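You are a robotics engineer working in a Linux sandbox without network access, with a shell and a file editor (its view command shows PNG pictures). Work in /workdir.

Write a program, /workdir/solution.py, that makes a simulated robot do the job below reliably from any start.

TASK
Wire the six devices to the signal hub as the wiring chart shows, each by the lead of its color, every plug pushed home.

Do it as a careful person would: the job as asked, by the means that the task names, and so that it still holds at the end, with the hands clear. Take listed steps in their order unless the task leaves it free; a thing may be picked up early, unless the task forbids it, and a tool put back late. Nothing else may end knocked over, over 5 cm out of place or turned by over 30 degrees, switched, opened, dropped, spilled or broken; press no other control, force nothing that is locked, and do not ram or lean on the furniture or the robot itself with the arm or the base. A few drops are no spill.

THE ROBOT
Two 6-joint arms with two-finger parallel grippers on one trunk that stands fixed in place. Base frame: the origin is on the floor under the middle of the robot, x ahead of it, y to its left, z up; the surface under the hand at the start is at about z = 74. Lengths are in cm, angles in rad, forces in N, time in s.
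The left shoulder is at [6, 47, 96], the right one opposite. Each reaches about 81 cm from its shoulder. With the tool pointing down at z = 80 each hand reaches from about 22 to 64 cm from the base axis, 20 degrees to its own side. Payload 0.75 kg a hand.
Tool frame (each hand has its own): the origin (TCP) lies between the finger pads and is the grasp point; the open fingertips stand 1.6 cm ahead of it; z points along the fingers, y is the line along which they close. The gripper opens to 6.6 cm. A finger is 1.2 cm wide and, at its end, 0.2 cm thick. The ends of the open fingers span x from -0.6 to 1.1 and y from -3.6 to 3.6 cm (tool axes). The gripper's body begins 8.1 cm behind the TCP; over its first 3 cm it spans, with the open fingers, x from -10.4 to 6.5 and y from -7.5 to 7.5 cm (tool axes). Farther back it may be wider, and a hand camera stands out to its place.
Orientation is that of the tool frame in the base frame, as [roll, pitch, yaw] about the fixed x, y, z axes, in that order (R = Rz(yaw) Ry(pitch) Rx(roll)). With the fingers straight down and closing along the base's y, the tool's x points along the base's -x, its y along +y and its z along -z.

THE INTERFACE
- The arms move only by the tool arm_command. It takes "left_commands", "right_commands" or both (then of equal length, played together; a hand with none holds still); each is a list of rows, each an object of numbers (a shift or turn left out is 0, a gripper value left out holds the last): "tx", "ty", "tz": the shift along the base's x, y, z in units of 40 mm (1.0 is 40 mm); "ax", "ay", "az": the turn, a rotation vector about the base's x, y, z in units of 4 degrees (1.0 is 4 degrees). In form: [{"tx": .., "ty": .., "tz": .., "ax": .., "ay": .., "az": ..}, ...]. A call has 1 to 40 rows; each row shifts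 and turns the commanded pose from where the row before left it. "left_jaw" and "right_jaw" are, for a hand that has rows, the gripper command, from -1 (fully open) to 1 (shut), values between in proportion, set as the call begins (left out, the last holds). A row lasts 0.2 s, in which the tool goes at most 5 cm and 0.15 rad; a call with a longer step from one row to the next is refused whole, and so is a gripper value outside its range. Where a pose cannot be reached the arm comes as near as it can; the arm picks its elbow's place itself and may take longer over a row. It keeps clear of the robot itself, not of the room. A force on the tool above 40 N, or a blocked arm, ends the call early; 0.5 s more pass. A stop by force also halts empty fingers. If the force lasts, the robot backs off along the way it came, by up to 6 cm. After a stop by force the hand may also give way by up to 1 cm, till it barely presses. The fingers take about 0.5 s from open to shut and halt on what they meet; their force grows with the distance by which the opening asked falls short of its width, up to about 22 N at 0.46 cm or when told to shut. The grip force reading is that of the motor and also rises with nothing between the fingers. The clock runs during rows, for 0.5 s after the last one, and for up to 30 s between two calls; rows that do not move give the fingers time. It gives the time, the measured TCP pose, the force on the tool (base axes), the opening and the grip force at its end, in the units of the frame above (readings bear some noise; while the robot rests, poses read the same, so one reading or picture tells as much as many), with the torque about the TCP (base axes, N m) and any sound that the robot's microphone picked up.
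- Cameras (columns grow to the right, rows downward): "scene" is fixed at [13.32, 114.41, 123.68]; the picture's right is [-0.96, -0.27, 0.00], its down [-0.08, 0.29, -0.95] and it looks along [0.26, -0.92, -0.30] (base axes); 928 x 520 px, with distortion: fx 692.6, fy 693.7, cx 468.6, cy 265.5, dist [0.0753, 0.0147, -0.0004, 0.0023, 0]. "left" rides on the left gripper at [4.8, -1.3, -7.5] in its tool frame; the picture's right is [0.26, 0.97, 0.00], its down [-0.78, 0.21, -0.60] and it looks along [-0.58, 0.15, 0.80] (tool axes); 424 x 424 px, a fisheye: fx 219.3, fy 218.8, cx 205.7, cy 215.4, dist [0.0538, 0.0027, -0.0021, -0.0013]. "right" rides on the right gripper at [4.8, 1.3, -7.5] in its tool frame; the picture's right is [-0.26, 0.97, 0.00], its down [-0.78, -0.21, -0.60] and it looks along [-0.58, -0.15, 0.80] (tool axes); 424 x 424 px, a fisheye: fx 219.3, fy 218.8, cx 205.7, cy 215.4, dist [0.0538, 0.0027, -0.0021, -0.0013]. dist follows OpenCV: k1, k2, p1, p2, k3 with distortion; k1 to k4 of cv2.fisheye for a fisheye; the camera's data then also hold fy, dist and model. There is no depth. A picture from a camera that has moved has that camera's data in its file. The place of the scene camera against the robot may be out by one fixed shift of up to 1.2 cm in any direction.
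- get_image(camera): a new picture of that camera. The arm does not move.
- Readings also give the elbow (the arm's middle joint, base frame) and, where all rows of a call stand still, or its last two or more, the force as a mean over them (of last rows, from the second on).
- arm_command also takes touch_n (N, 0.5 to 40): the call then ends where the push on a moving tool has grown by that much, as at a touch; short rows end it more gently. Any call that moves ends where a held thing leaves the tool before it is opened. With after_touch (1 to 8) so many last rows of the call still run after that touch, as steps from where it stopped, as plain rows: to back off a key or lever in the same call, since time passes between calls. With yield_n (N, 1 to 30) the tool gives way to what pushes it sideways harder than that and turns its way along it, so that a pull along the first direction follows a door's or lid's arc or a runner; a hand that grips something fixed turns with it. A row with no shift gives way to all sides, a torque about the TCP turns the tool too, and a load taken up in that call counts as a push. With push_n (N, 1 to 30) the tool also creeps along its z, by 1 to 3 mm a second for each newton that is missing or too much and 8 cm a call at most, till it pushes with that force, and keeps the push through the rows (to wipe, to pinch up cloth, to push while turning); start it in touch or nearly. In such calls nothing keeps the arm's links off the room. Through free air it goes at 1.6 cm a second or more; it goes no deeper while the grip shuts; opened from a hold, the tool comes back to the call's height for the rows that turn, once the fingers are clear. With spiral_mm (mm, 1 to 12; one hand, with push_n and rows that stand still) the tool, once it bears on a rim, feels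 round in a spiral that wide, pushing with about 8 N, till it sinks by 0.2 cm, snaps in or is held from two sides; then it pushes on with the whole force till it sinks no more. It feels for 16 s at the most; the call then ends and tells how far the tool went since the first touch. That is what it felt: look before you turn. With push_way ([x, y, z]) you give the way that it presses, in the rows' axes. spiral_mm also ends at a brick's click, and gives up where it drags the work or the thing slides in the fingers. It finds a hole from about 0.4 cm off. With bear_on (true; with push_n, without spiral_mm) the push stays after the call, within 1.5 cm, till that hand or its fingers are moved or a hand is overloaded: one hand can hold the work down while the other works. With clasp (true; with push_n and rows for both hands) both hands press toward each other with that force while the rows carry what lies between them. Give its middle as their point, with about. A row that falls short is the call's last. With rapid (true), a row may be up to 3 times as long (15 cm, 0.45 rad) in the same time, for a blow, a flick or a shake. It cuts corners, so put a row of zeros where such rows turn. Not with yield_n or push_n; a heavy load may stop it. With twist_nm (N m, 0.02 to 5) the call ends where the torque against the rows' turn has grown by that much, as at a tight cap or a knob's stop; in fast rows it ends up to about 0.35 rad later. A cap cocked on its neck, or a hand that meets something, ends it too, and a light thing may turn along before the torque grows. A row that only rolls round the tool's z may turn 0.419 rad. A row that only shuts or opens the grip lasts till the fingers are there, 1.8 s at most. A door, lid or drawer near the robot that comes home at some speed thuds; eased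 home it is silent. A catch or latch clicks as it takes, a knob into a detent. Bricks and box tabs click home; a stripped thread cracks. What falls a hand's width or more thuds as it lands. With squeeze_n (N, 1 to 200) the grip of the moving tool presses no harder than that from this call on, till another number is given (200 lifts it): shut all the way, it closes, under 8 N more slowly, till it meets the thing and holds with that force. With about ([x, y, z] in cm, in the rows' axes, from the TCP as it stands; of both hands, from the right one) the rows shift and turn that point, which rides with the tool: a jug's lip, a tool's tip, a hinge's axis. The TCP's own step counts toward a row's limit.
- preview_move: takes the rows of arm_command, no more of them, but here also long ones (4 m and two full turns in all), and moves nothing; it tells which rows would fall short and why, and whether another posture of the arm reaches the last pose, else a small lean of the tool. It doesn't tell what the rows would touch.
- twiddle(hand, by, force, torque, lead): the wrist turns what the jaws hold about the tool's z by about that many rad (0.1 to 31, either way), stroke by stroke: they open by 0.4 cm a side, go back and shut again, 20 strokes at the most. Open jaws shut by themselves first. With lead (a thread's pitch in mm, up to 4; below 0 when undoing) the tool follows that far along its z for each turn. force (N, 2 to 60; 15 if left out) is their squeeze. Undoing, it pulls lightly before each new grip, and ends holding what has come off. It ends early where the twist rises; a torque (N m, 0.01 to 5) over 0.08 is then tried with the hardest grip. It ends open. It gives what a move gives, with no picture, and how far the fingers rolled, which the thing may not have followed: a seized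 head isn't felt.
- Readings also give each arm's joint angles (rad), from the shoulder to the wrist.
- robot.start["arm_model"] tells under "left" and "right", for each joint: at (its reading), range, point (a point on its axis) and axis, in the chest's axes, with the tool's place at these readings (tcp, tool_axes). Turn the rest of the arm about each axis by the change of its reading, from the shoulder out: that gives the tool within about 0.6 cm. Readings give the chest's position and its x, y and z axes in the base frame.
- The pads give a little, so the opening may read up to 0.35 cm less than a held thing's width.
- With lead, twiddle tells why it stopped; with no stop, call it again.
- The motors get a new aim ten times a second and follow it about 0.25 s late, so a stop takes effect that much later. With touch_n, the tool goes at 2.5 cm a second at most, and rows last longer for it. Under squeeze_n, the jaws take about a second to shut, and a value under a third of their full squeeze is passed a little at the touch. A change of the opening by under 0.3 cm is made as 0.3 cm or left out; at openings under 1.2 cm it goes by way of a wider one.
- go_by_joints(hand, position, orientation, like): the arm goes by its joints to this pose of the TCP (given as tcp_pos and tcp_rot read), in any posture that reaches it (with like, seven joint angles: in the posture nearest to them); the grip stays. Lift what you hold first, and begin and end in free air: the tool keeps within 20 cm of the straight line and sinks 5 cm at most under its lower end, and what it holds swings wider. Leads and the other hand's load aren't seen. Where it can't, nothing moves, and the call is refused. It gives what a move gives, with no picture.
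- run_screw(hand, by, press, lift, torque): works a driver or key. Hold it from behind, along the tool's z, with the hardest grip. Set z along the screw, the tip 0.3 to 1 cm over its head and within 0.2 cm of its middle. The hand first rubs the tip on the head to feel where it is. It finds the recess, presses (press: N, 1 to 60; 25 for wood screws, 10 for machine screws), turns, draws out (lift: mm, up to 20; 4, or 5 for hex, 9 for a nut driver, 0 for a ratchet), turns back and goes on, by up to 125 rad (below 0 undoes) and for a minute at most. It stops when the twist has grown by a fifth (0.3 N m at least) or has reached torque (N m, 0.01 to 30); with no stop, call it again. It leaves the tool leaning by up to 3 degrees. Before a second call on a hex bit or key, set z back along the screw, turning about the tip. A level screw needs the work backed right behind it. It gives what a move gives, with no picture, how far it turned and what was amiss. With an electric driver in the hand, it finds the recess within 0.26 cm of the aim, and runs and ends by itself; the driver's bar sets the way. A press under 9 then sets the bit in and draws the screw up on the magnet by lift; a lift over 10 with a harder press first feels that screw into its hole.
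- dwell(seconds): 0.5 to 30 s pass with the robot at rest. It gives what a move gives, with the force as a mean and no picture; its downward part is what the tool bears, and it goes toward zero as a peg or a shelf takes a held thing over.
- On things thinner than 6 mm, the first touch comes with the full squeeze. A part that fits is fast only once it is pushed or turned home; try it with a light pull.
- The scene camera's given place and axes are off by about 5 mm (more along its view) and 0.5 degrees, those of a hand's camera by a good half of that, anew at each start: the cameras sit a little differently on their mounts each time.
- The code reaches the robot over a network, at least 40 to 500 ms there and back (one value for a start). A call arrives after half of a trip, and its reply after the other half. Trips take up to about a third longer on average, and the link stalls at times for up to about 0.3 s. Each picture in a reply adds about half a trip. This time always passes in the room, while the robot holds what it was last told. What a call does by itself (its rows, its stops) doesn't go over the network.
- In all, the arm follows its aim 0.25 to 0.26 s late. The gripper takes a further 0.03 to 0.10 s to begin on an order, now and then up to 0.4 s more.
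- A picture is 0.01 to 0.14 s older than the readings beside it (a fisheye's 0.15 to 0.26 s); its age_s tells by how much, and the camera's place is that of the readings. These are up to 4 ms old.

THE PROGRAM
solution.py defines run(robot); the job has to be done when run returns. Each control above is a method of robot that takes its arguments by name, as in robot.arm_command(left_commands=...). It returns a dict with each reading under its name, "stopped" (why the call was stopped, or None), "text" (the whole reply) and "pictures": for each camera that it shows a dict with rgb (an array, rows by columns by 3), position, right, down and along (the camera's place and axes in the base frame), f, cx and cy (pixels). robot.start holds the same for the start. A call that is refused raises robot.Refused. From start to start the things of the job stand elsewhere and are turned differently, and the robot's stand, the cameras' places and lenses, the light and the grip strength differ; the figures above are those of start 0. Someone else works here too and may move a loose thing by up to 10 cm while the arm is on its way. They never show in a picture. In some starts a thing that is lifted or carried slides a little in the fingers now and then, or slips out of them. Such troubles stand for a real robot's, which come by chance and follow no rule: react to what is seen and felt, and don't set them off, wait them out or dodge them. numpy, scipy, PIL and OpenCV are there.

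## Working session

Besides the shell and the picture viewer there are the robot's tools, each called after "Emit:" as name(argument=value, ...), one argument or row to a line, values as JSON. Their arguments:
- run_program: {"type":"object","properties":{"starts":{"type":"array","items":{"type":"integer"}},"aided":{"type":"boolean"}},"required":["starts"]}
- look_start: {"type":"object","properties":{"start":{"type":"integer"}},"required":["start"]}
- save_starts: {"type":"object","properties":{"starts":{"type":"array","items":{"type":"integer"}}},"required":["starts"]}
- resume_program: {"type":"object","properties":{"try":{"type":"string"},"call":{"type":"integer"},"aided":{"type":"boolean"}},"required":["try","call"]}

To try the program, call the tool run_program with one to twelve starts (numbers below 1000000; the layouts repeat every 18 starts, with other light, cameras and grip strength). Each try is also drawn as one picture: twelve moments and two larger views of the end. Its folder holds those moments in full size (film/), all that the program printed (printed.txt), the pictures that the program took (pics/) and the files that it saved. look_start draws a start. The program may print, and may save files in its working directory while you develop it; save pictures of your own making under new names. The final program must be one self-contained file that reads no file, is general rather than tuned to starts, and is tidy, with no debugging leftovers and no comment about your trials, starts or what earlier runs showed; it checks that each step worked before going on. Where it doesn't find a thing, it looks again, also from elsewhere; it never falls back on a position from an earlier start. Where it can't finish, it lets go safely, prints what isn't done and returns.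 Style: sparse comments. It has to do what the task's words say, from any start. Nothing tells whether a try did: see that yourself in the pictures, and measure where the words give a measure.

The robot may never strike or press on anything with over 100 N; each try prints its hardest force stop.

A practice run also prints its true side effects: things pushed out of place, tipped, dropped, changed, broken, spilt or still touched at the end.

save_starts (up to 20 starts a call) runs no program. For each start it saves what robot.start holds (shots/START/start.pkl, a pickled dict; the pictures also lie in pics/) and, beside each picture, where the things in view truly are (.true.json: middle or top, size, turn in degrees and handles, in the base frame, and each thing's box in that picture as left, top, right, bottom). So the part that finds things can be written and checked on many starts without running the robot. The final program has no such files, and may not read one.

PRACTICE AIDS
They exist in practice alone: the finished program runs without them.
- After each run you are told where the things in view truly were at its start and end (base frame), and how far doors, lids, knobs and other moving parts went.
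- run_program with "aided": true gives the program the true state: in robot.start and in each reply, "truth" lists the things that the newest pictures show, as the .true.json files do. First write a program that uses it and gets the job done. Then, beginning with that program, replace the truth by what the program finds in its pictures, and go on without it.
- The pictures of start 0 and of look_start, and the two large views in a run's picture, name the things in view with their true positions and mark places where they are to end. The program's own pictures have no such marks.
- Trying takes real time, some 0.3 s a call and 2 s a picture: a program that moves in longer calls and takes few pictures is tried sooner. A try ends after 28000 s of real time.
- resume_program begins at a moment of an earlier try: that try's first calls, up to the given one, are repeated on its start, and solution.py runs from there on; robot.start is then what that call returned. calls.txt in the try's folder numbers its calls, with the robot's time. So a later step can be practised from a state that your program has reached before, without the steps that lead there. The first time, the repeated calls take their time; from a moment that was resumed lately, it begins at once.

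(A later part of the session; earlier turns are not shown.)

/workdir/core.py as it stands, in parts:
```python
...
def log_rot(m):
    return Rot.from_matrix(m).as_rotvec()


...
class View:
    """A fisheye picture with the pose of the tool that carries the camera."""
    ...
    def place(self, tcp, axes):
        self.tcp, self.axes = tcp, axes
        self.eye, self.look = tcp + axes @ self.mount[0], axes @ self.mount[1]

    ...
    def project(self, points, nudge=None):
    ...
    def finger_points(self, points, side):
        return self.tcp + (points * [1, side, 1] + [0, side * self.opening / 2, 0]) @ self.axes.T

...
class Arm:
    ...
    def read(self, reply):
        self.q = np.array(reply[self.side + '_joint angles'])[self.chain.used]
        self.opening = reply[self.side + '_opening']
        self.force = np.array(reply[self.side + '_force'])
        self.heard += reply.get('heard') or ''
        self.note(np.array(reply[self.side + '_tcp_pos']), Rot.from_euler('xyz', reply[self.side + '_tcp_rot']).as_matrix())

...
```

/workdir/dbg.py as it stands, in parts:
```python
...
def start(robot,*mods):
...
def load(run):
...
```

Emit:
run_program(
  starts=[60,61,62,63,64,65,66,67,68,69,70,71],
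)

```text
start 60: the program ran to its end; ended at 1101 s after 697 calls; force stops 1, the hardest at 40 N; side effects: none; picture: runs/033_start60/film.png
truly, at the start (base frame, cm): yellow lead middle [31.6, -2.1, 74.3]; yellow plug middle [43.6, 1.9, 74.7], turned -90.0 degrees; yellow plug middle [43.6, -6.1, 74.7], turned -90.0 degrees; black lead middle [34.1, -14.4, 74.3]; black plug middle [46.6, -11.8, 74.7], turned -97.0 degrees; black plug middle [45.6, -19.8, 74.7], turned -97.0 degrees; red lead middle [29.4, 21.7, 74.3]; red plug middle [41.6, 18.1, 74.7], turned -125.0 degrees; red plug middle [37.0, 11.5, 74.7], turned -125.0 degrees; white lead middle [30.8, 2.8, 74.4]; white plug middle [43.2, 5.6, 74.7], turned -97.0 degrees; white plug middle [42.3, -2.4, 74.7], turned -97.0 degrees; blue lead middle [36.6, 19.9, 74.4]; blue plug middle [47.0, 26.3, 74.7], turned -80.0 degrees; blue plug middle [48.4, 18.4, 74.7], turned -80.0 degrees; green lead middle [32.9, -31.6, 74.3]
truly, at the end (base frame, cm): yellow lead middle [39.9, 16.3, 76.6]; yellow plug middle [50.4, 28.5, 78.5], turned -89.0 degrees; yellow plug middle [50.4, 4.5, 78.4], turned -90.0 degrees; black lead middle [39.7, 9.0, 76.6]; black plug middle [50.4, 20.5, 78.5], turned -89.0 degrees; black plug middle [50.4, -2.3, 78.5], turned -90.0 degrees; red lead middle [38.8, 8.4, 76.3]; red plug middle [50.4, 12.5, 78.5], turned -90.0 degrees; red plug middle [50.4, 1.1, 78.5], turned -91.0 degrees; white lead middle [39.0, -13.1, 75.9]; white plug middle [50.4, -5.7, 78.5], turned -90.0 degrees; white plug middle [50.4, -20.5, 78.5], turned -91.0 degrees; blue lead middle [40.1, -21.8, 75.7]; blue plug middle [50.4, -12.5, 78.5], turned -91.0 degrees; blue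 plug middle [50.3, -28.6, 78.4], turned -88.0 degrees; green lead middle [40.7, -22.8, 76.5]

start 61: the program ran to its end; ended at 1005 s after 677 calls; force stops 0; side effects: none; picture: runs/033_start61/film.png
truly, at the start (base frame, cm): yellow lead middle [36.1, -9.4, 74.3]; yellow plug middle [48.4, -6.4, 74.7], turned -95.0 degrees; yellow plug middle [47.8, -14.3, 74.7], turned -95.0 degrees; black lead middle [28.4, -22.7, 74.3]; black plug middle [40.8, -19.7, 74.7], turned -95.0 degrees; black plug middle [40.1, -27.7, 74.7], turned -95.0 degrees; red lead middle [32.9, 14.8, 74.3]; red plug middle [44.5, 19.9, 74.7], turned -85.0 degrees; red plug middle [45.2, 12.0, 74.7], turned -85.0 degrees; white lead middle [27.0, -2.7, 74.4]; white plug middle [39.9, -0.7, 74.7], turned -100.0 degrees; white plug middle [37.9, -8.9, 74.8], turned -98.0 degrees; blue lead middle [26.1, 30.2, 74.3]; blue plug middle [38.5, 32.8, 74.7], turned -97.0 degrees; blue plug middle [37.5, 24.8, 74.7], turned -97.0 degrees; green lead middle [40.4, -47.3, 74.3]
truly, at the end (base frame, cm): yellow lead middle [40.0, 16.3, 76.2]; yellow plug middle [50.4, 28.4, 78.5], turned -88.0 degrees; yellow plug middle [50.4, 4.5, 78.5], turned -90.0 degrees; black lead middle [39.8, 8.9, 76.3]; black plug middle [50.4, 20.5, 78.5], turned -89.0 degrees; black plug middle [50.4, -2.3, 78.5], turned -90.0 degrees; red lead middle [38.7, 6.8, 76.0]; red plug middle [50.4, 12.5, 78.5], turned -90.0 degrees; red plug middle [50.4, 1.1, 78.5], turned -90.0 degrees; white lead middle [39.0, -12.9, 75.9]; white plug middle [50.4, -5.7, 78.5], turned -90.0 degrees; white plug middle [50.4, -20.5, 78.5], turned -90.0 degrees; blue lead middle [39.1, -20.7, 76.0];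 blue plug middle [50.4, -12.5, 78.5], turned -90.0 degrees; blue plug middle [50.4, -28.5, 78.5], turned -90.0 degrees; green lead middle [40.6, -22.6, 76.7]

start 62: the program ran to its end; ended at 1179 s after 737 calls; force stops 0; side effects: none; picture: runs/033_start62/film.png
truly, at the start (base frame, cm): yellow lead middle [32.5, -17.4, 74.4]; yellow plug middle [46.4, -14.6, 74.8], turned -95.0 degrees; yellow plug middle [42.4, -22.4, 74.7], turned -88.0 degrees; black lead middle [31.5, -23.1, 74.3]; black plug middle [43.5, -18.9, 74.7], turned -91.0 degrees; black plug middle [43.6, -26.9, 74.7], turned -89.0 degrees; red lead middle [32.2, 14.1, 74.3]; red plug middle [43.8, 19.3, 74.7], turned -85.0 degrees; red plug middle [44.5, 11.3, 74.7], turned -85.0 degrees; white lead middle [35.3, -13.6, 74.5]; white plug middle [39.1, -3.6, 74.7], turned -56.0 degrees; white plug middle [49.3, -8.0, 74.7], turned -56.0 degrees; blue lead middle [32.5, 34.0, 74.3]; blue plug middle [44.7, 30.6, 74.7], turned -124.0 degrees; blue plug middle [40.3, 24.0, 74.7], turned -124.0 degrees; green lead middle [31.8, -42.4, 74.3]
truly, at the end (base frame, cm): yellow lead middle [40.0, 16.6, 76.6]; yellow plug middle [50.4, 4.5, 78.5], turned 90.0 degrees; yellow plug middle [50.4, 28.5, 78.5], turned 90.0 degrees; black lead middle [39.8, 9.0, 76.2]; black plug middle [50.4, 20.5, 78.5], turned -90.0 degrees; black plug middle [50.4, -2.3, 78.5], turned -90.0 degrees; red lead middle [38.7, 6.7, 76.0]; red plug middle [50.4, 12.5, 78.5], turned -90.0 degrees; red plug middle [50.4, 1.1, 78.5], turned -90.0 degrees; white lead middle [40.6, -12.8, 78.4]; white plug middle [50.4, -5.7, 78.5], turned -110.0 degrees; white plug middle [50.4, -20.5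, 78.5], turned 90.0 degrees; blue lead middle [39.2, -20.2, 75.8]; blue plug middle [50.4, -12.5, 78.5], turned -90.0 degrees; blue plug middle [50.4, -28.5, 78.5], turned -90.0 degrees; green lead middle [40.7, -23.1, 76.5]

start 63: the program ran to its end; ended at 1114 s after 677 calls; force stops 0; side effects: none; picture: runs/033_start63/film.png
truly, at the start (base frame, cm): yellow lead middle [35.2, -1.7, 74.4]; yellow plug middle [47.3, 2.2, 74.7], turned -91.0 degrees; yellow plug middle [47.2, -5.8, 74.7], turned -91.0 degrees; black lead middle [36.2, -18.2, 74.3]; black plug middle [48.7, -15.7, 74.7], turned -97.0 degrees; black plug middle [47.7, -23.7, 74.7], turned -97.0 degrees; red lead middle [26.1, 11.4, 74.3]; red plug middle [36.1, 19.2, 74.7], turned -70.0 degrees; red plug middle [38.8, 11.7, 74.7], turned -70.0 degrees; white lead middle [36.6, 1.6, 74.3]; white plug middle [48.7, 5.6, 74.7], turned -91.0 degrees; white plug middle [48.5, -2.4, 74.7], turned -95.0 degrees; blue lead middle [37.0, 34.8, 74.3]; blue plug middle [49.6, 33.4, 74.7], turned -115.0 degrees; blue plug middle [46.3, 26.2, 74.7], turned -115.0 degrees; green lead middle [35.8, -32.3, 74.3]
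truly, at the end (base frame, cm): yellow lead middle [39.9, 16.4, 76.5]; yellow plug middle [50.4, 28.5, 78.5], turned -90.0 degrees; yellow plug middle [50.4, 4.5, 78.5], turned -89.0 degrees; black lead middle [39.7, 9.1, 76.5]; black plug middle [50.4, 20.5, 78.5], turned -90.0 degrees; black plug middle [50.4, -2.3, 78.5], turned -90.0 degrees; red lead middle [38.7, 6.7, 76.0]; red plug middle [50.4, 12.4, 78.5], turned -89.0 degrees; red plug middle [50.4, 1.1, 78.5], turned -90.0 degrees; white lead middle [39.0, -13.0, 75.9]; white plug middle [50.4, -5.7, 78.4], turned -90.0 degrees; white plug middle [50.4, -20.5, 78.5], turned -90.0 degrees; blue lead middle [39.1, -20.3, 75.9]; blue plug middle [50.4, -12.5, 78.5], turned -90.0 degrees; blue plug middle [50.4, -28.5, 78.5], turned -90.0 degrees; green lead middle [40.7, -22.7, 76.5]

start 64: the program ran to its end; ended at 1009 s after 657 calls; force stops 1, the hardest at 40 N; side effects: none; picture: runs/033_start64/film.png
truly, at the start (base frame, cm): yellow lead middle [27.8, -3.3, 74.3]; yellow plug middle [39.4, 1.7, 74.7], turned -85.0 degrees; yellow plug middle [40.1, -6.3, 74.7], turned -85.0 degrees; black lead middle [32.5, -14.8, 74.3]; black plug middle [44.4, -10.3, 74.7], turned -87.0 degrees; black plug middle [44.7, -18.3, 74.7], turned -88.0 degrees; red lead middle [30.8, 17.5, 74.3]; red plug middle [43.3, 19.5, 74.7], turned -99.0 degrees; red plug middle [42.0, 11.6, 74.7], turned -99.0 degrees; white lead middle [36.8, -5.2, 74.4]; white plug middle [47.6, 1.3, 74.7], turned -77.0 degrees; white plug middle [49.4, -6.4, 74.7], turned -77.0 degrees; blue lead middle [32.9, 34.3, 74.3]; blue plug middle [45.5, 35.2, 74.7], turned -104.0 degrees; blue plug middle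 [43.6, 27.4, 74.7], turned -104.0 degrees; green lead middle [33.6, -41.7, 74.3]
truly, at the end (base frame, cm): yellow lead middle [40.0, 16.5, 76.4]; yellow plug middle [50.4, 28.5, 78.5], turned -90.0 degrees; yellow plug middle [50.4, 4.5, 78.5], turned -90.0 degrees; black lead middle [39.7, 9.1, 76.4]; black plug middle [50.4, 20.4, 78.5], turned -89.0 degrees; black plug middle [50.4, -2.3, 78.5], turned -90.0 degrees; red lead middle [38.7, 6.7, 76.1]; red plug middle [50.4, 12.5, 78.5], turned -90.0 degrees; red plug middle [50.4, 1.1, 78.5], turned -91.0 degrees; white lead middle [39.0, -13.8, 76.1]; white plug middle [50.4, -5.7, 78.5], turned -91.0 degrees; white plug middle [50.4, -20.5, 78.5], turned -90.0 degrees; blue lead middle [39.0, -20.3, 76.0]; blue plug middle [50.4, -12.5, 78.5], turned -90.0 degrees; blue plug middle [50.4, -28.5, 78.5], turned -91.0 degrees; green lead middle [40.6, -22.7, 76.7]

start 65: the program ran to its end; ended at 1088 s after 664 calls; force stops 3, the hardest at 40 N; side effects: none; picture: runs/033_start65/film.png
truly, at the start (base frame, cm): yellow lead middle [34.7, -9.9, 74.3]; yellow plug middle [46.8, -6.5, 74.7], turned -91.0 degrees; yellow plug middle [46.6, -14.5, 74.7], turned -92.0 degrees; black lead middle [36.2, -19.7, 74.3]; black plug middle [49.0, -18.6, 74.7], turned -105.0 degrees; black plug middle [46.9, -26.3, 74.7], turned -105.0 degrees; red lead middle [36.9, 14.6, 74.3]; red plug middle [49.1, 18.3, 74.7], turned -91.0 degrees; red plug middle [48.9, 10.3, 74.7], turned -91.0 degrees; white lead middle [27.3, 0.4, 74.3]; white plug middle [39.5, 3.7, 74.7], turned -93.0 degrees; white plug middle [39.1, -4.3, 74.7], turned -93.0 degrees; blue lead middle [28.2, 36.8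, 74.3]; blue plug middle [40.6, 33.9, 74.7], turned -122.0 degrees; blue plug middle [36.4, 27.1, 74.7], turned -122.0 degrees; green lead middle [26.5, -36.4, 74.3]
truly, at the end (base frame, cm): yellow lead middle [40.0, 16.4, 76.3]; yellow plug middle [50.4, 28.5, 78.5], turned -90.0 degrees; yellow plug middle [50.4, 4.5, 78.5], turned -90.0 degrees; black lead middle [39.7, 9.0, 76.4]; black plug middle [50.4, 20.5, 78.5], turned -90.0 degrees; black plug middle [50.4, -2.3, 78.5], turned -90.0 degrees; red lead middle [38.7, 6.8, 76.0]; red plug middle [50.4, 12.5, 78.5], turned -89.0 degrees; red plug middle [50.4, 1.1, 78.5], turned -90.0 degrees; white lead middle [39.0, -13.4, 76.0]; white plug middle [50.4, -5.7, 78.5], turned -90.0 degrees; white plug middle [50.4, -20.5, 78.5], turned -90.0 degrees; blue lead middle [39.0, -20.5, 76.2]; blue plug middle [50.4, -12.5, 78.5], turned -91.0 degrees; blue plug middle [50.4, -28.5, 78.5], turned -90.0 degrees; green lead middle [40.7, -22.8, 76.5]

start 66: the program ran to its end; ended at 1003 s after 659 calls; force stops 0; side effects: none; picture: runs/033_start66/film.png
truly, at the start (base frame, cm): yellow lead middle [27.3, -6.5, 74.3]; yellow plug middle [40.0, -5.9, 74.7], turned -106.0 degrees; yellow plug middle [37.8, -13.6, 74.8], turned -106.0 degrees; black lead middle [33.1, -16.0, 74.3]; black plug middle [44.7, -10.9, 74.7], turned -85.0 degrees; black plug middle [45.5, -18.9, 74.7], turned -85.0 degrees; red lead middle [29.1, 14.0, 74.4]; red plug middle [40.9, 18.1, 74.7], turned -90.0 degrees; red plug middle [41.5, 10.1, 74.7], turned -92.0 degrees; white lead middle [36.4, 4.4, 74.3]; white plug middle [49.1, 5.6, 74.7], turned -104.0 degrees; white plug middle [47.2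, -2.2, 74.7], turned -104.0 degrees; blue lead middle [35.3, 22.7, 74.3]; blue plug middle [42.7, 33.1, 74.7], turned -54.0 degrees; blue plug middle [47.4, 26.6, 74.7], turned -54.0 degrees; green lead middle [30.7, -34.0, 74.3]
truly, at the end (base frame, cm): yellow lead middle [40.0, 16.4, 76.3]; yellow plug middle [50.4, 28.5, 78.5], turned -90.0 degrees; yellow plug middle [50.4, 4.5, 78.5], turned -90.0 degrees; black lead middle [39.8, 9.6, 76.1]; black plug middle [50.4, 20.5, 78.5], turned -90.0 degrees; black plug middle [50.4, -2.3, 78.5], turned -90.0 degrees; red lead middle [38.7, 6.8, 76.1]; red plug middle [50.4, 12.5, 78.5], turned -90.0 degrees; red plug middle [50.4, 1.1, 78.5], turned -90.0 degrees; white lead middle [39.0, -13.0, 76.0]; white plug middle [50.4, -5.7, 78.5], turned -90.0 degrees; white plug middle [50.4, -20.5, 78.5], turned -90.0 degrees; blue lead middle [39.1, -20.5, 76.0]; blue plug middle [50.4, -12.5, 78.5], turned -90.0 degrees; blue plug middle [50.4, -28.5, 78.5], turned -90.0 degrees; green lead middle [40.6, -22.6, 76.6]

start 67: the program ran to its end; ended at 1205 s after 605 calls; force stops 0; side effects: none; picture: runs/033_start67/film.png
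truly, at the start (base frame, cm): yellow lead middle [28.6, -11.0, 74.5]; yellow plug middle [40.1, -5.4, 74.7], turned -82.0 degrees; yellow plug middle [40.9, -13.4, 74.8], turned -81.0 degrees; black lead middle [34.6, -16.9, 74.4]; black plug middle [47.2, -18.7, 74.7], turned -115.0 degrees; black plug middle [43.7, -25.8, 74.7], turned -117.0 degrees; red lead middle [35.5, 17.0, 74.3]; red plug middle [48.9, 17.8, 74.7], turned -120.0 degrees; red plug middle [44.9, 10.9, 74.7], turned -120.0 degrees; white lead middle [35.9, -7.9, 74.4]; white plug middle [46.5, -1.0, 74.7], turned -77.0 degrees; white plug middle [48.7, -8.7, 74.7], turned -78.0 degrees; blue lead middle [27.8, 24.4, 74.3]; blue plug middle [39.2, 30.1, 74.7], turned -82.0 degrees; blue plug middle [40.3, 22.2, 74.7], turned -82.0 degrees; green lead middle [30.2, -29.0, 74.3]
truly, at the end (base frame, cm): yellow lead middle [40.1, 16.4, 76.1]; yellow plug middle [50.4, 28.5, 78.5], turned -90.0 degrees; yellow plug middle [50.4, 4.5, 78.5], turned -90.0 degrees; black lead middle [39.8, 9.0, 76.2]; black plug middle [50.4, 20.5, 78.5], turned -90.0 degrees; black plug middle [50.4, -2.3, 78.5], turned -90.0 degrees; red lead middle [39.4, 3.9, 76.1]; red plug middle [50.4, 12.5, 78.5], turned -90.0 degrees; red plug middle [50.4, 1.1, 78.5], turned -90.0 degrees; white lead middle [38.9, -13.1, 76.1]; white plug middle [50.4, -5.7, 78.5], turned -90.0 degrees; white plug middle [50.4, -20.5, 78.5], turned -90.0 degrees; blue lead middle [39.1, -20.5, 76.0]; blue plug middle [50.4, -12.5, 78.5], turned -91.0 degrees; blue plug middle [50.4, -28.5, 78.5], turned -90.0 degrees; green lead middle [40.6, -22.7, 76.7]

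start 68: the program ran to its end; ended at 2580 s after 1325 calls; force stops 1, the hardest at 40 N; side effects: none; picture: runs/033_start68/film.png
truly, at the start (base frame, cm): yellow lead middle [33.1, -6.0, 74.4]; yellow plug middle [45.6, -5.7, 74.7], turned -107.0 degrees; yellow plug middle [43.8, -13.2, 74.7], turned -106.0 degrees; black lead middle [27.2, -25.0, 74.3]; black plug middle [37.7, -17.9, 74.7], turned -74.0 degrees; black plug middle [39.9, -25.6, 74.7], turned -74.0 degrees; red lead middle [29.4, 16.6, 74.5]; red plug middle [41.8, 19.7, 74.8], turned -94.0 degrees; red plug middle [41.1, 11.8, 74.7], turned -95.0 degrees; white lead middle [33.1, 2.5, 74.4]; white plug middle [46.5, 6.3, 74.7], turned -86.0 degrees; white plug middle [43.6, -1.1, 74.8], turned -83.0 degrees; blue lead middle [31.8, 23.9, 74.3]; blue plug middle [39.2, 34.3, 74.7], turned -54.0 degrees; blue plug middle [43.9, 27.8, 74.7], turned -54.0 degrees; green lead middle [31.0, -37.5, 74.3]
truly, at the end (base frame, cm): yellow lead middle [39.9, 16.3, 76.4]; yellow plug middle [50.4, 28.5, 78.5], turned -90.0 degrees; yellow plug middle [50.4, 4.5, 78.5], turned -90.0 degrees; black lead middle [39.8, 9.1, 76.1]; black plug middle [50.4, 20.5, 78.5], turned -90.0 degrees; black plug middle [50.4, -2.3, 78.5], turned -90.0 degrees; red lead middle [38.7, 6.9, 76.2]; red plug middle [50.4, 12.5, 78.5], turned -90.0 degrees; red plug middle [50.4, 1.1, 78.5], turned -90.0 degrees; white lead middle [39.4, -14.7, 75.7]; white plug middle [50.4, -5.7, 78.4], turned -90.0 degrees; white plug middle [50.3, -20.5, 78.5], turned -90.0 degrees; blue lead middle [39.1, -20.1, 76.1]; blue plug middle [50.3, -12.4, 78.5], turned -92.0 degrees; blue plug middle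 [50.4, -28.5, 78.5], turned -90.0 degrees; green lead middle [41.2, -21.1, 77.0]

start 69: the program ran to its end; ended at 1086 s after 649 calls; force stops 0; side effects: none; picture: runs/033_start69/film.png
truly, at the start (base frame, cm): yellow lead middle [33.9, -0.7, 74.3]; yellow plug middle [46.1, 2.9, 74.7], turned -92.0 degrees; yellow plug middle [45.8, -5.1, 74.7], turned -92.0 degrees; black lead middle [36.2, -30.6, 74.3]; black plug middle [44.0, -20.5, 74.7], turned -56.0 degrees; black plug middle [48.4, -27.1, 74.7], turned -57.0 degrees; red lead middle [36.2, 17.6, 74.3]; red plug middle [48.8, 19.1, 74.7], turned -102.0 degrees; red plug middle [47.2, 11.2, 74.7], turned -102.0 degrees; white lead middle [25.7, 1.0, 74.4]; white plug middle [37.8, 5.2, 74.7], turned -89.0 degrees; white plug middle [37.7, -2.8, 74.7], turned -89.0 degrees; blue lead middle [33.5, 38.8, 74.3]; blue plug middle [45.9, 36.0, 74.7], turned -121.0 degrees; blue plug middle [41.7, 29.1, 74.7], turned -121.0 degrees; green lead middle [28.0, -37.0, 74.4]
truly, at the end (base frame, cm): yellow lead middle [40.0, 16.3, 76.4]; yellow plug middle [50.4, 28.5, 78.5], turned -89.0 degrees; yellow plug middle [50.4, 4.5, 78.5], turned -89.0 degrees; black lead middle [39.8, 8.9, 76.3]; black plug middle [50.4, 20.5, 78.5], turned -89.0 degrees; black plug middle [50.4, -2.3, 78.5], turned -89.0 degrees; red lead middle [38.8, 7.1, 75.9]; red plug middle [50.4, 12.5, 78.5], turned -90.0 degrees; red plug middle [50.4, 1.1, 78.4], turned -90.0 degrees; white lead middle [38.9, -13.1, 75.9]; white plug middle [50.4, -5.7, 78.5], turned -90.0 degrees; white plug middle [50.3, -20.5, 78.4], turned -90.0 degrees; blue lead middle [39.1, -20.5, 76.0]; blue plug middle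 [50.4, -12.5, 78.5], turned -90.0 degrees; blue plug middle [50.4, -28.5, 78.5], turned -90.0 degrees; green lead middle [40.6, -22.6, 76.6]

start 70: the program ran to its end; ended at 1111 s after 719 calls; force stops 0; side effects: none; picture: runs/033_start70/film.png
truly, at the start (base frame, cm): yellow lead middle [32.7, -5.9, 74.3]; yellow plug middle [45.4, -5.9, 74.7], turned -108.0 degrees; yellow plug middle [42.9, -13.5, 74.7], turned -108.0 degrees; black lead middle [30.4, -23.5, 74.3]; black plug middle [42.5, -19.6, 74.7], turned -91.0 degrees; black plug middle [42.4, -27.6, 74.7], turned -91.0 degrees; red lead middle [35.2, 4.3, 74.4]; red plug middle [46.6, 9.9, 74.7], turned -82.0 degrees; red plug middle [47.7, 2.0, 74.7], turned -82.0 degrees; white lead middle [37.0, 8.8, 74.3]; white plug middle [48.6, 13.9, 74.7], turned -85.0 degrees; white plug middle [49.3, 6.0, 74.7], turned -85.0 degrees; blue lead middle [35.1, 21.3, 74.3]; blue plug middle [45.7, 28.3, 74.7], turned -75.0 degrees; blue plug middle [47.7, 20.6, 74.7], turned -75.0 degrees; green lead middle [40.0, -44.9, 74.3]
truly, at the end (base frame, cm): yellow lead middle [40.0, 16.4, 76.2]; yellow plug middle [50.4, 28.5, 78.4], turned -89.0 degrees; yellow plug middle [50.4, 4.5, 78.5], turned -90.0 degrees; black lead middle [39.7, 9.0, 76.4]; black plug middle [50.4, 20.5, 78.5], turned -89.0 degrees; black plug middle [50.4, -2.3, 78.5], turned -90.0 degrees; red lead middle [38.7, 6.6, 76.0]; red plug middle [50.4, 12.5, 78.5], turned -90.0 degrees; red plug middle [50.4, 1.1, 78.5], turned -89.0 degrees; white lead middle [38.9, -13.3, 76.0]; white plug middle [50.4, -5.7, 78.5], turned -90.0 degrees; white plug middle [50.4, -20.5, 78.5], turned -90.0 degrees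; blue lead middle [39.1, -20.4, 75.9]; blue plug middle [50.4, -12.5, 78.5], turned -90.0 degrees; blue plug middle [50.4, -28.5, 78.5], turned -90.0 degrees; green lead middle [40.7, -22.7, 76.5]

start 71: the program ran to its end; ended at 926 s after 614 calls; force stops 0; side effects: none; picture: runs/033_start71/film.png
truly, at the start (base frame, cm): yellow lead middle [32.2, -17.3, 74.5]; yellow plug middle [40.1, -7.5, 74.7], turned -61.0 degrees; yellow plug middle [44.7, -14.4, 74.7], turned -58.0 degrees; black lead middle [29.9, -19.3, 74.4]; black plug middle [42.9, -19.6, 74.8], turned -108.0 degrees; black plug middle [39.7, -27.1, 74.8], turned -108.0 degrees; red lead middle [33.4, 5.2, 74.3]; red plug middle [45.3, 9.6, 74.7], turned -89.0 degrees; red plug middle [45.5, 1.6, 74.7], turned -89.0 degrees; white lead middle [27.6, 2.7, 74.4]; white plug middle [39.7, 6.5, 74.7], turned -92.0 degrees; white plug middle [39.7, -1.5, 74.7], turned -91.0 degrees; blue lead middle [30.4, 24.2, 74.3]; blue plug middle [37.9, 34.4, 74.7], turned -55.0 degrees; blue plug middle [42.5, 27.9, 74.7], turned -55.0 degrees; green lead middle [36.4, -34.3, 74.3]
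truly, at the end (base frame, cm): yellow lead middle [40.0, 16.4, 76.3]; yellow plug middle [50.4, 28.5, 78.5], turned -89.0 degrees; yellow plug middle [50.4, 4.5, 78.5], turned -89.0 degrees; black lead middle [39.7, 9.0, 76.4]; black plug middle [50.4, 20.5, 78.5], turned -90.0 degrees; black plug middle [50.4, -2.3, 78.5], turned -90.0 degrees; red lead middle [38.7, 6.9, 76.0]; red plug middle [50.4, 12.5, 78.4], turned -90.0 degrees; red plug middle [50.4, 1.1, 78.5], turned -89.0 degrees; white lead middle [39.0, -12.9, 76.0]; white plug middle [50.4, -5.7, 78.5], turned -90.0 degrees; white plug middle [50.4, -20.5, 78.5], turned -90.0 degrees; blue lead middle [39.1, -20.5, 76.0]; blue plug middle [50.4, -12.5, 78.5], turned -90.0 degrees; blue plug middle [50.4, -28.5, 78.5], turned -90.0 degrees; green lead middle [40.6, -22.8, 76.7]
```

```bash
cd /workdir && ./rep.sh 033 | sed -E 's/ (sp|p8|p14)\* ok//g; s/@44//g' > tmp/rep.txt; grep -A1 "start68\|start62" tmp/rep.txt; grep -o "END.*" tmp/rep.txt | tr '\n' ' '; grep -o "!! [a-z ]*" tmp/rep.txt | sort | uniq -c; grep -o "[0-9]*:[^ ]* again [^;]*" tmp/rep.txt | grep -v "^5:False" ; cat runs/033*/printed.txt
```

```text
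--- runs/033_start62
chart 0.55 0.57 0.26; l red(-8,15)>4; l red(-8,23)>2; r yellow(-10,-18)>park ^-11,-34 lay[-11.-43.5]; r black(-9,-15)>park ^-11,-48 lay[-11.-39.5]; r black(-13,-48)>5@34 ^-12,11; l black(-12,10)>1; l blue(-12,28)>10@34/18 lay[-11.,-1.] ^-10,11; r blue(-11,9)>8 ^-12,-22; r blue(-13,-22)>10; r white(-6,-53)>9/18 ^-12,-2; r yellow(-12,-46)>0 lay[-11.,11.] ^-12,-3; l yellow(-12,9)>0 ^-10,12; l yellow(-10,14)>3; r green(-11,-30)>7@34/18 ^-14,-15; r green(-15,-14)>11; r white(-4,-12)>drag/-54; r white(-9,-11)>6 !! the plug lies otherwise than it seemed; r white(-9,-11)>6 slide0.,-2.5 sp !! the plug has slid in the fingers lay[-11.,-2.]; r white(-12,-2)>6/-9; 5:False again 0.25 ok; 9:0.62/0.92 again 0.47; 8:0.19/1.00 again 0.18 ok; END set()
--
--- runs/033_start68
chart 0.24 0.59 0.24; r white(-8,3)>park ^-11,-40 lay[-11.-48.5]; l yellow(-8,-8)>park ^-11,48 lay[-11.39.5]; l red(-11,16)>4; l red(-10,23)>2; r black(-12,-22)>5@41 ^-12,11 !! the plug has slid in the fingers lay[-11.,1.]; r white(-10,-50)>9@41 ^-12,-6; r white(-12,-7)>6 lay[-11.,-5.]; r white(-11,-5)>6 sp !! the plug has slid in the fingers lay[-11.,-5.]; r white(-11,-5)>6 !! the plug could not be lined up lay[-11.,-10.]; r white(-10,-10)>6 sp sp !! the plug has slid in the fingers lay[-11.,-5.]; r white(-14,-7)>6@-12 !! the plug is out of reach; r white(-14,-7)>6@-12 !! the plug lies otherwise than it seemed; r white(-14,-7)>6 lay[-11.,-5.]; r white(-8,-3)>6 sp !! the plug has slid in the fingers lay[-11.,-5.] !!2 stopped in row 5 (right hand): the force on the tool passed it; r white(-13,-5)>6 sp !! the plug has slid in the fingers lay[-11.,-5.]; r black(-10,-0)>5 lay[-11.,2.]; l black(-13,11)>1; l black(-11,2)>5; l blue(-8,32)>10 lay[-11.,-1.] ^-10,12; r blue(-11,-1)>10 ^-12,-12 sp !! the plug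 has slid in the fingers lay[-11.,-23.]; r blue(-11,-24)>10; r blue(-13,-12)>8 !! the plug could not be lined up lay[-11.,-10.]; r blue(-10,-10)>8; l yellow(-9,41)>3 ^-12,28; l yellow(-13,27)>0; r green(-10,-28)>7/-9 ^-12,-28; r green(-13,-28)>11 sp !! the socket is out of reach with this grip lay[-11.,-28.]; r green(-11,-29)>11 lay[-11.,-28.]; r green(-11,-29)>11 sp !! the plug has slid in the fingers lay[-11.,-28.]; r green(-11,-28)>11 lay[-11.,-28.]; r green(-11,-29)>11 lay[-11.,-28.]; r green(-11,-29)>11 lay[-11.,-28.]; r green(-11,-29)>11 lay[-11.,-28.]; r green(-11,-29)>11 lay[-11.,-28.]; r green(-11,-29)>11 lay[-11.,-28.]; r green(-11,-29)>11 lay[-11.,-28.]; r green(-11,-29)>11 lay[-11.,-28.]; r green(-11,-29)>11 lay[-11.,-28.]; r green(-11,-29)>11 lay[-11.,-28.]; r green(-11,-29)>11 lay[-11.,-28.]; r green(-11,-29)>11; r white(-8,-7)>6 slide-1.5,4. lay[-11.,-2.]; r white(-11,-3)>6 slide-0.5,1.5; 5:False again 0.25 ok; END set()
END set() END set() END set() END set() END set() END set() END set() END set() END set() END set() END set() END set()       5 !! the plug could not be lined up lay
      9 !! the plug has slid in the fingers lay
      4 !! the plug is out of reach
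      2 !! the plug lies otherwise than it seemed
      1 !! the socket is out of reach with this grip lay
9:0.62/0.92 again 0.47
8:0.19/1.00 again 0.18 ok
6:0.24/0.98 again 0.21 ok
6:0.15/0.91 again 0.14 ok
6:0.18/0.94 again 0.16 ok
6:0.15/0.96 again 0.15 ok
4:0.18/1.00 again 0.18 ok
6:0.14/0.96 again 0.14 ok
```

```bash
cd /workdir && grep -n "====" runs/033_start68/log.txt | sed -n '7,9p;27,31p' | cut -c1-80; awk '/==== right white/{n++} n==4||n==5' runs/033_start68/log.txt | grep -v "   go\|   see" | cut -c1-140 | head -42; awk '/==== right green/{n++} n==5||n==6' runs/033_start68/log.txt | grep -v "   go" | cut -c1-140 | head -40
```

```text
285:==== right white [-12.24  -6.91  -3.98] 6 44 0
309:==== right white [-10.75  -4.75  -3.21] 6 44 0
365:==== right white [-11.27  -5.2   -3.76] 6 44 0
1131:==== right green [-13.21 -27.65  -3.8 ] 11 44 0
1178:==== right green [-10.53 -28.76  -3.77] 11 44 0
1202:==== right green [-10.96 -28.75  -3.79] 11 44 0
1254:==== right green [-10.64 -28.38  -3.8 ] 11 44 0
1278:==== right green [-10.97 -28.77  -3.78] 11 44 0
==== right white [-10.75  -4.75  -3.21] 6 44 0
   spot [-10.39  -5.13  -3.78] 23 0 5 0.96 0.86 5
   spot [-10.51  -5.17  -3.69] 22 0 1 0.98 0.93 4
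   shut 1.39 [ 0.14  0.11 -0.  ] 1.5 1.5
   cord at 9.9
   hold 0.81 35 [-0.49 -0.08 -0.83] [-0.03  4.51 -0.5 ] 0
   hold 0.91 3 [-0.42 -0.1  -0.85] [-0.04  4.71 -0.87] 0
   tip [-3.24 -0.07  0.23]
   hold 0.92 3 [-0.41 -0.13 -0.92] [-0.1   1.14 -1.6 ] 0
   tip [-1.53 -0.06 -0.16]
   hold 0.83 3 [-0.35 -0.14 -0.93] [-0.1   0.75 -1.42] 0
   tip [-0.82  0.28 -0.29]
   tip [-0.82  0.36 -0.22]
   tip [-0.82  0.33 -0.21]
   push 0 [-0.82  0.31 -0.19] [-15. -13.   4.]  
   push 2 [-0.81  0.66 -0.29] [-18. -12.   4.]  
   spiral [ 1.99 -0.34  1.05] [-1. -1.  2.] 
   hold 0.32 35 [-0.35 -0.14 -0.93] [-0.1   0.75 -1.42] 0
FAILED the plug has slid in the fingers
   lay spot (-3.7680000000000002, array([-11.,  -5.]), 0.12217304763960307)
SURVEY 2 yel(-13,46,14|1.0) yel(-10,40,12|1.0) blu(-13,38,38|0.8) blu(-8,32,36|1.0) bla(-13,11,24|1.0) bla(-10,-0,-6|1.0) whi(-11,-5,10|1.0)
   options yellow:14.6 black:9.9 white:-1.5 blue:13.7 green:10.4
==== right white [-11.27  -5.2   -3.76] 6 44 0
   spot [-11.57  -5.43  -3.27] 12 11 1 0.89 0.75 4
   spot [-11.47  -5.42  -3.27] 12 11 2 0.77 0.64 15
   shut 1.39 [ 0.06 -0.14 -0.12] 1.4 1.4
   cord at 10.0
   hold 0.83 35 [-0.24 -0.06 -0.86] [ 0.    0.87 -0.59] 0
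   hold 0.78 35 [-0.22 -0.06 -0.85] [-0.    0.57 -0.86] 0
   tip [-3.65 -0.51 -0.05]
   hold 0.87 3 [-0.25 -0.07 -0.86] [-0.01 -0.06 -0.62] 0
   tip [-1.46 -0.06 -0.15]
   hold 0.87 3 [-0.29 -0.06 -0.85] [-0.01 -0.35 -0.71] 0
   tip [-1.04  0.23 -0.3 ]
   tip [-0.96  0.38 -0.28]
   tip [-0.9   0.48 -0.23]
FAILED the plug could not be lined up
   lay spot (-3.5680000000000005, array([-11., -10.]), -0.05235987755982989)
SURVEY 2 yel(-13,46,15|1.0) yel(-10,40,11|1.0) blu(-13,38,38|0.9) blu(-8,32,35|1.0) bla(-13,11,24|1.0) bla(-10,-0,-6|1.0) whi(-10,-10,-3|1.0
   options yellow:14.6 black:9.8 white:0.0 blue:13.7 green:10.4
==== right green [-10.64 -28.38  -3.8 ] 11 44 0
   see [] 0 False [0. 0. 0. 0. 0. 0.] 0.0 #255
   spot [-10.99 -27.57  -3.67] -34 10 -1 0.98 0.85 4
   see [] 0 False [0. 0. 0. 0. 0. 0.] 0.0 #256
   spot [-10.77 -27.64  -3.6 ] -34 0 0 0.79 0.66 13
   shut 1.39 [-0.23 -0.23 -0.02] 1.4 1.4
   cord at 4.2
   see [] 0 False [0. 0. 0. 0. 0. 0.] 0.0 #257
   hold 0.22 35 [ 0.6   0.   -1.29] [0.   0.58 0.  ] 0
   lay spot (-3.72, array([-11., -28.]), -0.5201081170943102)
   see [] 0 False [0. 0. 0. 0. 0. 0.] 0.0 #258
   see [6] 0 False [-0.    0.   -0.    0.03  0.01  0.01] 0.1 #259
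   see [11] 0 False [-0.05 -0.   -0.05  0.06  0.24 -0.07] 1.1 #260
SURVEY 2 whi(-9,-7,16 d19|0.7) gre(-11,-29,-29|1.0)
   options white:10.5 green:0.5
==== right green [-10.97 -28.77  -3.78] 11 44 0
   see [] 0 False [0. 0. 0. 0. 0. 0.] 0.0 #261
   spot [-11.24 -28.08  -3.75] -31 0 -1 0.94 0.82 4
   see [] 0 False [0. 0. 0. 0. 0. 0.] 0.0 #262
   spot [-11.03 -28.14  -3.84] -31 0 -2 0.76 0.62 13
   shut 1.39 [0.06 0.05 0.  ] 1.4 1.4
   cord at 4.7
   see [] 2 False [-0.02 -0.26  0.23 -0.6  -0.37 -0.46] 4.4 #263
   hold 0.80 35 [ 0.53  0.   -1.4 ] [ 0.   -0.19  0.  ] 0
   lay spot (-3.72, array([-11., -28.]), -0.5201081170943102)
   see [] 0 False [0. 0. 0. 0. 0. 0.] 0.0 #264
   see [6] 0 False [ 0.    0.01 -0.    0.03  0.01  0.01] 0.1 #265
   see [11] 0 False [-0.06 -0.01 -0.05  0.06  0.29 -0.11] 1.3 #266
   see [] 0 False [0. 0. 0. 0. 0. 0.] 0.0 #267
   see [] 0 False [0. 0. 0. 0. 0. 0.] 0.0 #268
   see [] 0 False [0. 0. 0. 0. 0. 0.] 0.0 #269
   see [11] 0 False [-0.01 -0.04 -0.02 -0.12  0.07 -0.11] 0.7 #270
SURVEY 6 whi(-9,-8,18 d21|0.7) gre(-11,-29,-32|0.9)
   options white:12.3 green:0.1
```

```bash
cd /workdir && python3 - <<'E'
import pickle,glob,numpy as np
np.set_printoptions(precision=2,suppress=True,linewidth=200)
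for d in sorted(glob.glob('runs/033*')):
    H=pickle.load(open(d+'/hands.pkl','rb'))
    L=open(d+'/log.txt').read()
    print(d[-2:],*[(round(float(h['mount_share']),2),h['mount'][0]-h['given_mount'][0]) for h in H],L.count('] 0 False'),L.count(' False ['),L.count('   see'))
E
sed -n 285,330p runs/033_start68/log.txt | grep "see\|hold\|spot" | cut -c1-120
```

```text
60 (0.95, array([-0.12, -0.19, -0.03])) (0.95, array([-0.32,  0.07,  0.21])) 23 24 191
61 (1.0, array([ 0.04, -0.23,  0.23])) (0.98, array([-0.16,  0.08,  0.03])) 33 35 184
62 (0.97, array([-0.43, -0.12,  0.37])) (0.91, array([-0.32, -0.1 ,  0.43])) 45 54 197
63 (0.98, array([0.09, 0.26, 0.06])) (0.92, array([-0.34, -0.12,  0.4 ])) 16 21 177
64 (0.92, array([-0.25,  0.14,  0.24])) (0.95, array([-0.24, -0.12,  0.41])) 7 10 165
65 (0.98, array([ 0.08, -0.2 , -0.07])) (1.0, array([-0.28,  0.29, -0.02])) 17 19 170
66 (1.0, array([ 0.06, -0.  ,  0.03])) (0.98, array([ 0.11,  0.21, -0.27])) 11 13 166
67 (1.0, array([-0.62, -0.05,  0.36])) (0.92, array([-0.4 ,  0.18,  0.66])) 10 14 157
68 (1.0, array([ 0.18, -0.16, -0.11])) (0.53, array([-0.24,  0.02, -0.22])) 138 151 384
69 (0.94, array([ 0.14, -0.02,  0.23])) (1.0, array([-0.2 ,  0.38, -0.13])) 6 7 163
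70 (0.92, array([ 0.05, -0.16, -0.06])) (0.98, array([-0.6 ,  0.19, -0.02])) 55 60 201
71 (1.0, array([-0.14,  0.31,  0.29])) (0.94, array([-0.34,  0.22, -0.03])) 15 17 151
   see [] 8 True [-0.26  0.3   0.01  0.14  0.24  0.78] 4.5 #63
   spot [-12.43  -7.38  -3.63] 31 0 1 0.94 0.93 4
   see [6, 7] 12 True [-0.03  0.1  -0.03 -0.08  0.15  0.12] 1.6 #64
   spot [-12.4   -7.32  -3.66] 31 0 1 0.83 0.79 4
   see [1] 18 True [-0.08  0.35  0.05  0.08  0.06  0.17] 3.6 #65
   hold 0.75 35 [ 0.44  0.   -1.28] [0.   0.13 0.  ] 0
   lay spot (-3.7680000000000002, array([-11.,  -5.]), 0.12217304763960307)
   see [7] 19 True [ 0.14 -0.13 -0.02  0.07 -0.04  0.13] 1.9 #66
   see [0, 1, 6] 0 True [ 0.01  0.   -0.   -0.   -0.01  0.01] 0.7 #67
   see [10, 11] 0 True [-0.06  0.   -0.05  0.09  0.25 -0.1 ] 1.2 #68
   see [7, 8, 11] 15 True [-0.04 -0.16 -0.27  0.18  0.08 -0.02] 3.1 #69
   spot [-10.39  -5.13  -3.78] 23 0 5 0.96 0.86 5
   see [6] 11 True [-0.09  0.22 -0.01  0.03  0.11  0.42] 2.6 #70
   spot [-10.51  -5.17  -3.69] 22 0 1 0.98 0.93 4
   see [0, 1, 8] 27 True [-0.05  0.21  0.03  0.03 -0.01  0.12] 2.2 #71
   hold 0.81 35 [-0.49 -0.08 -0.83] [-0.03  4.51 -0.5 ] 0
   see [3] 28 True [ 0.22 -0.21  0.07  0.03  0.07  0.19] 3.1 #72
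   hold 0.91 3 [-0.42 -0.1  -0.85] [-0.04  4.71 -0.87] 0
```

```bash
cd /workdir && ls shots | tr '\n' ' '; ls runs/033_start68/pics | head -8
```

```text
0 1 10 11 12 13 14 15 16 17 2 3 4 5 6 7 8 9 000_left.json
000_left.png
000_right.json
000_right.png
000_scene.json
000_scene.png
002_left.json
002_left.png
```

Emit:
save_starts(
  starts=[68,60,62,63,64,67,70],
)

```text
shots/68: start.pkl, pics/000_scene.true.json, pics/000_right.true.json, pics/000_left.true.json
shots/60: start.pkl, pics/000_scene.true.json, pics/000_right.true.json, pics/000_left.true.json
shots/62: start.pkl, pics/000_scene.true.json, pics/000_right.true.json, pics/000_left.true.json
shots/63: start.pkl, pics/000_scene.true.json, pics/000_right.true.json, pics/000_left.true.json
shots/64: start.pkl, pics/000_scene.true.json, pics/000_right.true.json, pics/000_left.true.json
shots/67: start.pkl, pics/000_scene.true.json, pics/000_right.true.json, pics/000_left.true.json
shots/70: start.pkl, pics/000_scene.true.json, pics/000_right.true.json, pics/000_left.true.json
```

```bash
cd /workdir && cat > t24.py <<'E'
import pickle,glob,json,sys,time
from job import *
np.set_printoptions(precision=2,suppress=True,linewidth=200)
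def startview(run,side,n=0):
    p=json.load(open(f'{run}/pics/{n:03d}_{side}.json')); p['rgb']=cv2.imread(f'{run}/pics/{n:03d}_{side}.png')[...,::-1]
    return p
def draw(v,mount):
    v.mount=mount; v.place(v.tcp,v.axes)
    im=cv2.resize((255*(np.clip(v.rgb,0,255)/255)**0.55).astype(np.uint8),None,fx=2,fy=2,interpolation=cv2.INTER_CUBIC)
    for s in (-1,1):
        for e in FINGER_EDGES:
            for p in v.project(v.finger_points(e[0]+np.linspace(0,1,8)[:,None]*(e[1]-e[0]),s)): cv2.circle(im,tuple((p*2+0.5).round().astype(int).tolist()),1,(255,0,255),-1)
    return im[300:800]
if __name__=='__main__':
    ims=[]
    for S in (68,70):
        st=pickle.load(open(f'shots/{S}/start.pkl','rb'))
        class R: start=st
        a=Arm(R,'right'); print(a.mount_share,a.mount[0]-a.given_mount[0],log_rot(a.mount[1]@a.given_mount[1].T)/DEG)
        ims.append(draw(View(st['pictures']['right'],a.given_mount,np.zeros(3),np.eye(3),a.opening),a.mount))
    cv2.imwrite('tmp/m.png',np.hstack(ims)[...,::-1])
E
python3 t24.py
```

```text
0.5303030303030303 [-0.24  0.02 -0.22] [ 0.31  0.2  -1.02]
0.9848484848484849 [-0.6   0.19 -0.02] [ 0.08  0.03 -0.17]
```

View /workdir/tmp/m.png

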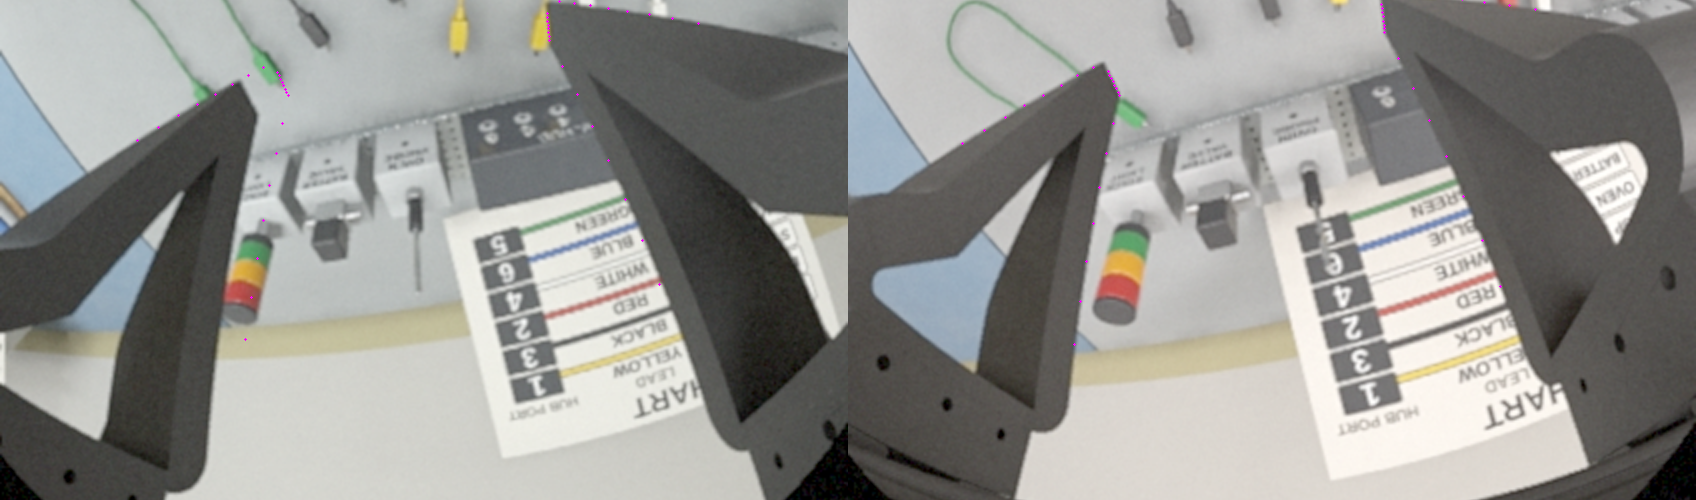

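Emit:
save_starts(
  starts=[1000,1001,1002,1003,1004,1005,1006,1007,1008,1009,1010,1011,1012,1013,1014,1015,1016,1017,1018,1019],
)

```text
shots/1000: start.pkl, pics/000_scene.true.json, pics/000_right.true.json, pics/000_left.true.json
shots/1001: start.pkl, pics/000_scene.true.json, pics/000_right.true.json, pics/000_left.true.json
shots/1002: start.pkl, pics/000_scene.true.json, pics/000_right.true.json, pics/000_left.true.json
shots/1003: start.pkl, pics/000_scene.true.json, pics/000_right.true.json, pics/000_left.true.json
shots/1004: start.pkl, pics/000_scene.true.json, pics/000_right.true.json, pics/000_left.true.json
shots/1005: start.pkl, pics/000_scene.true.json, pics/000_right.true.json, pics/000_left.true.json
shots/1006: start.pkl, pics/000_scene.true.json, pics/000_right.true.json, pics/000_left.true.json
shots/1007: start.pkl, pics/000_scene.true.json, pics/000_right.true.json, pics/000_left.true.json
shots/1008: start.pkl, pics/000_scene.true.json, pics/000_right.true.json, pics/000_left.true.json
shots/1009: start.pkl, pics/000_scene.true.json, pics/000_right.true.json, pics/000_left.true.json
shots/1010: start.pkl, pics/000_scene.true.json, pics/000_right.true.json, pics/000_left.true.json
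shots/1011: start.pkl, pics/000_scene.true.json, pics/000_right.true.json, pics/000_left.true.json
shots/1012: start.pkl, pics/000_scene.true.json, pics/000_right.true.json, pics/000_left.true.json
shots/1013: start.pkl, pics/000_scene.true.json, pics/000_right.true.json, pics/000_left.true.json
shots/1014: start.pkl, pics/000_scene.true.json, pics/000_right.true.json, pics/000_left.true.json
shots/1015: start.pkl, pics/000_scene.true.json, pics/000_right.true.json, pics/000_left.true.json
shots/1016: start.pkl, pics/000_scene.true.json, pics/000_right.true.json, pics/000_left.true.json
shots/1017: start.pkl, pics/000_scene.true.json, pics/000_right.true.json, pics/000_left.true.json
shots/1018: start.pkl, pics/000_scene.true.json, pics/000_right.true.json, pics/000_left.true.json
shots/1019: start.pkl, pics/000_scene.true.json, pics/000_right.true.json, pics/000_left.true.json
```

Emit:
save_starts(
  starts=[1020,1021,1022,1023,1024,1025,1026,1027,1028,1029,1030,1031,1032,1033,1034,1035,1036,1037,1038,1039],
)

```text
shots/1020: start.pkl, pics/000_scene.true.json, pics/000_right.true.json, pics/000_left.true.json
shots/1021: start.pkl, pics/000_scene.true.json, pics/000_right.true.json, pics/000_left.true.json
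shots/1022: start.pkl, pics/000_scene.true.json, pics/000_right.true.json, pics/000_left.true.json
shots/1023: start.pkl, pics/000_scene.true.json, pics/000_right.true.json, pics/000_left.true.json
shots/1024: start.pkl, pics/000_scene.true.json, pics/000_right.true.json, pics/000_left.true.json
shots/1025: start.pkl, pics/000_scene.true.json, pics/000_right.true.json, pics/000_left.true.json
shots/1026: start.pkl, pics/000_scene.true.json, pics/000_right.true.json, pics/000_left.true.json
shots/1027: start.pkl, pics/000_scene.true.json, pics/000_right.true.json, pics/000_left.true.json
shots/1028: start.pkl, pics/000_scene.true.json, pics/000_right.true.json, pics/000_left.true.json
shots/1029: start.pkl, pics/000_scene.true.json, pics/000_right.true.json, pics/000_left.true.json
shots/1030: start.pkl, pics/000_scene.true.json, pics/000_right.true.json, pics/000_left.true.json
shots/1031: start.pkl, pics/000_scene.true.json, pics/000_right.true.json, pics/000_left.true.json
shots/1032: start.pkl, pics/000_scene.true.json, pics/000_right.true.json, pics/000_left.true.json
shots/1033: start.pkl, pics/000_scene.true.json, pics/000_right.true.json, pics/000_left.true.json
shots/1034: start.pkl, pics/000_scene.true.json, pics/000_right.true.json, pics/000_left.true.json
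shots/1035: start.pkl, pics/000_scene.true.json, pics/000_right.true.json, pics/000_left.true.json
shots/1036: start.pkl, pics/000_scene.true.json, pics/000_right.true.json, pics/000_left.true.json
shots/1037: start.pkl, pics/000_scene.true.json, pics/000_right.true.json, pics/000_left.true.json
shots/1038: start.pkl, pics/000_scene.true.json, pics/000_right.true.json, pics/000_left.true.json
shots/1039: start.pkl, pics/000_scene.true.json, pics/000_right.true.json, pics/000_left.true.json
```

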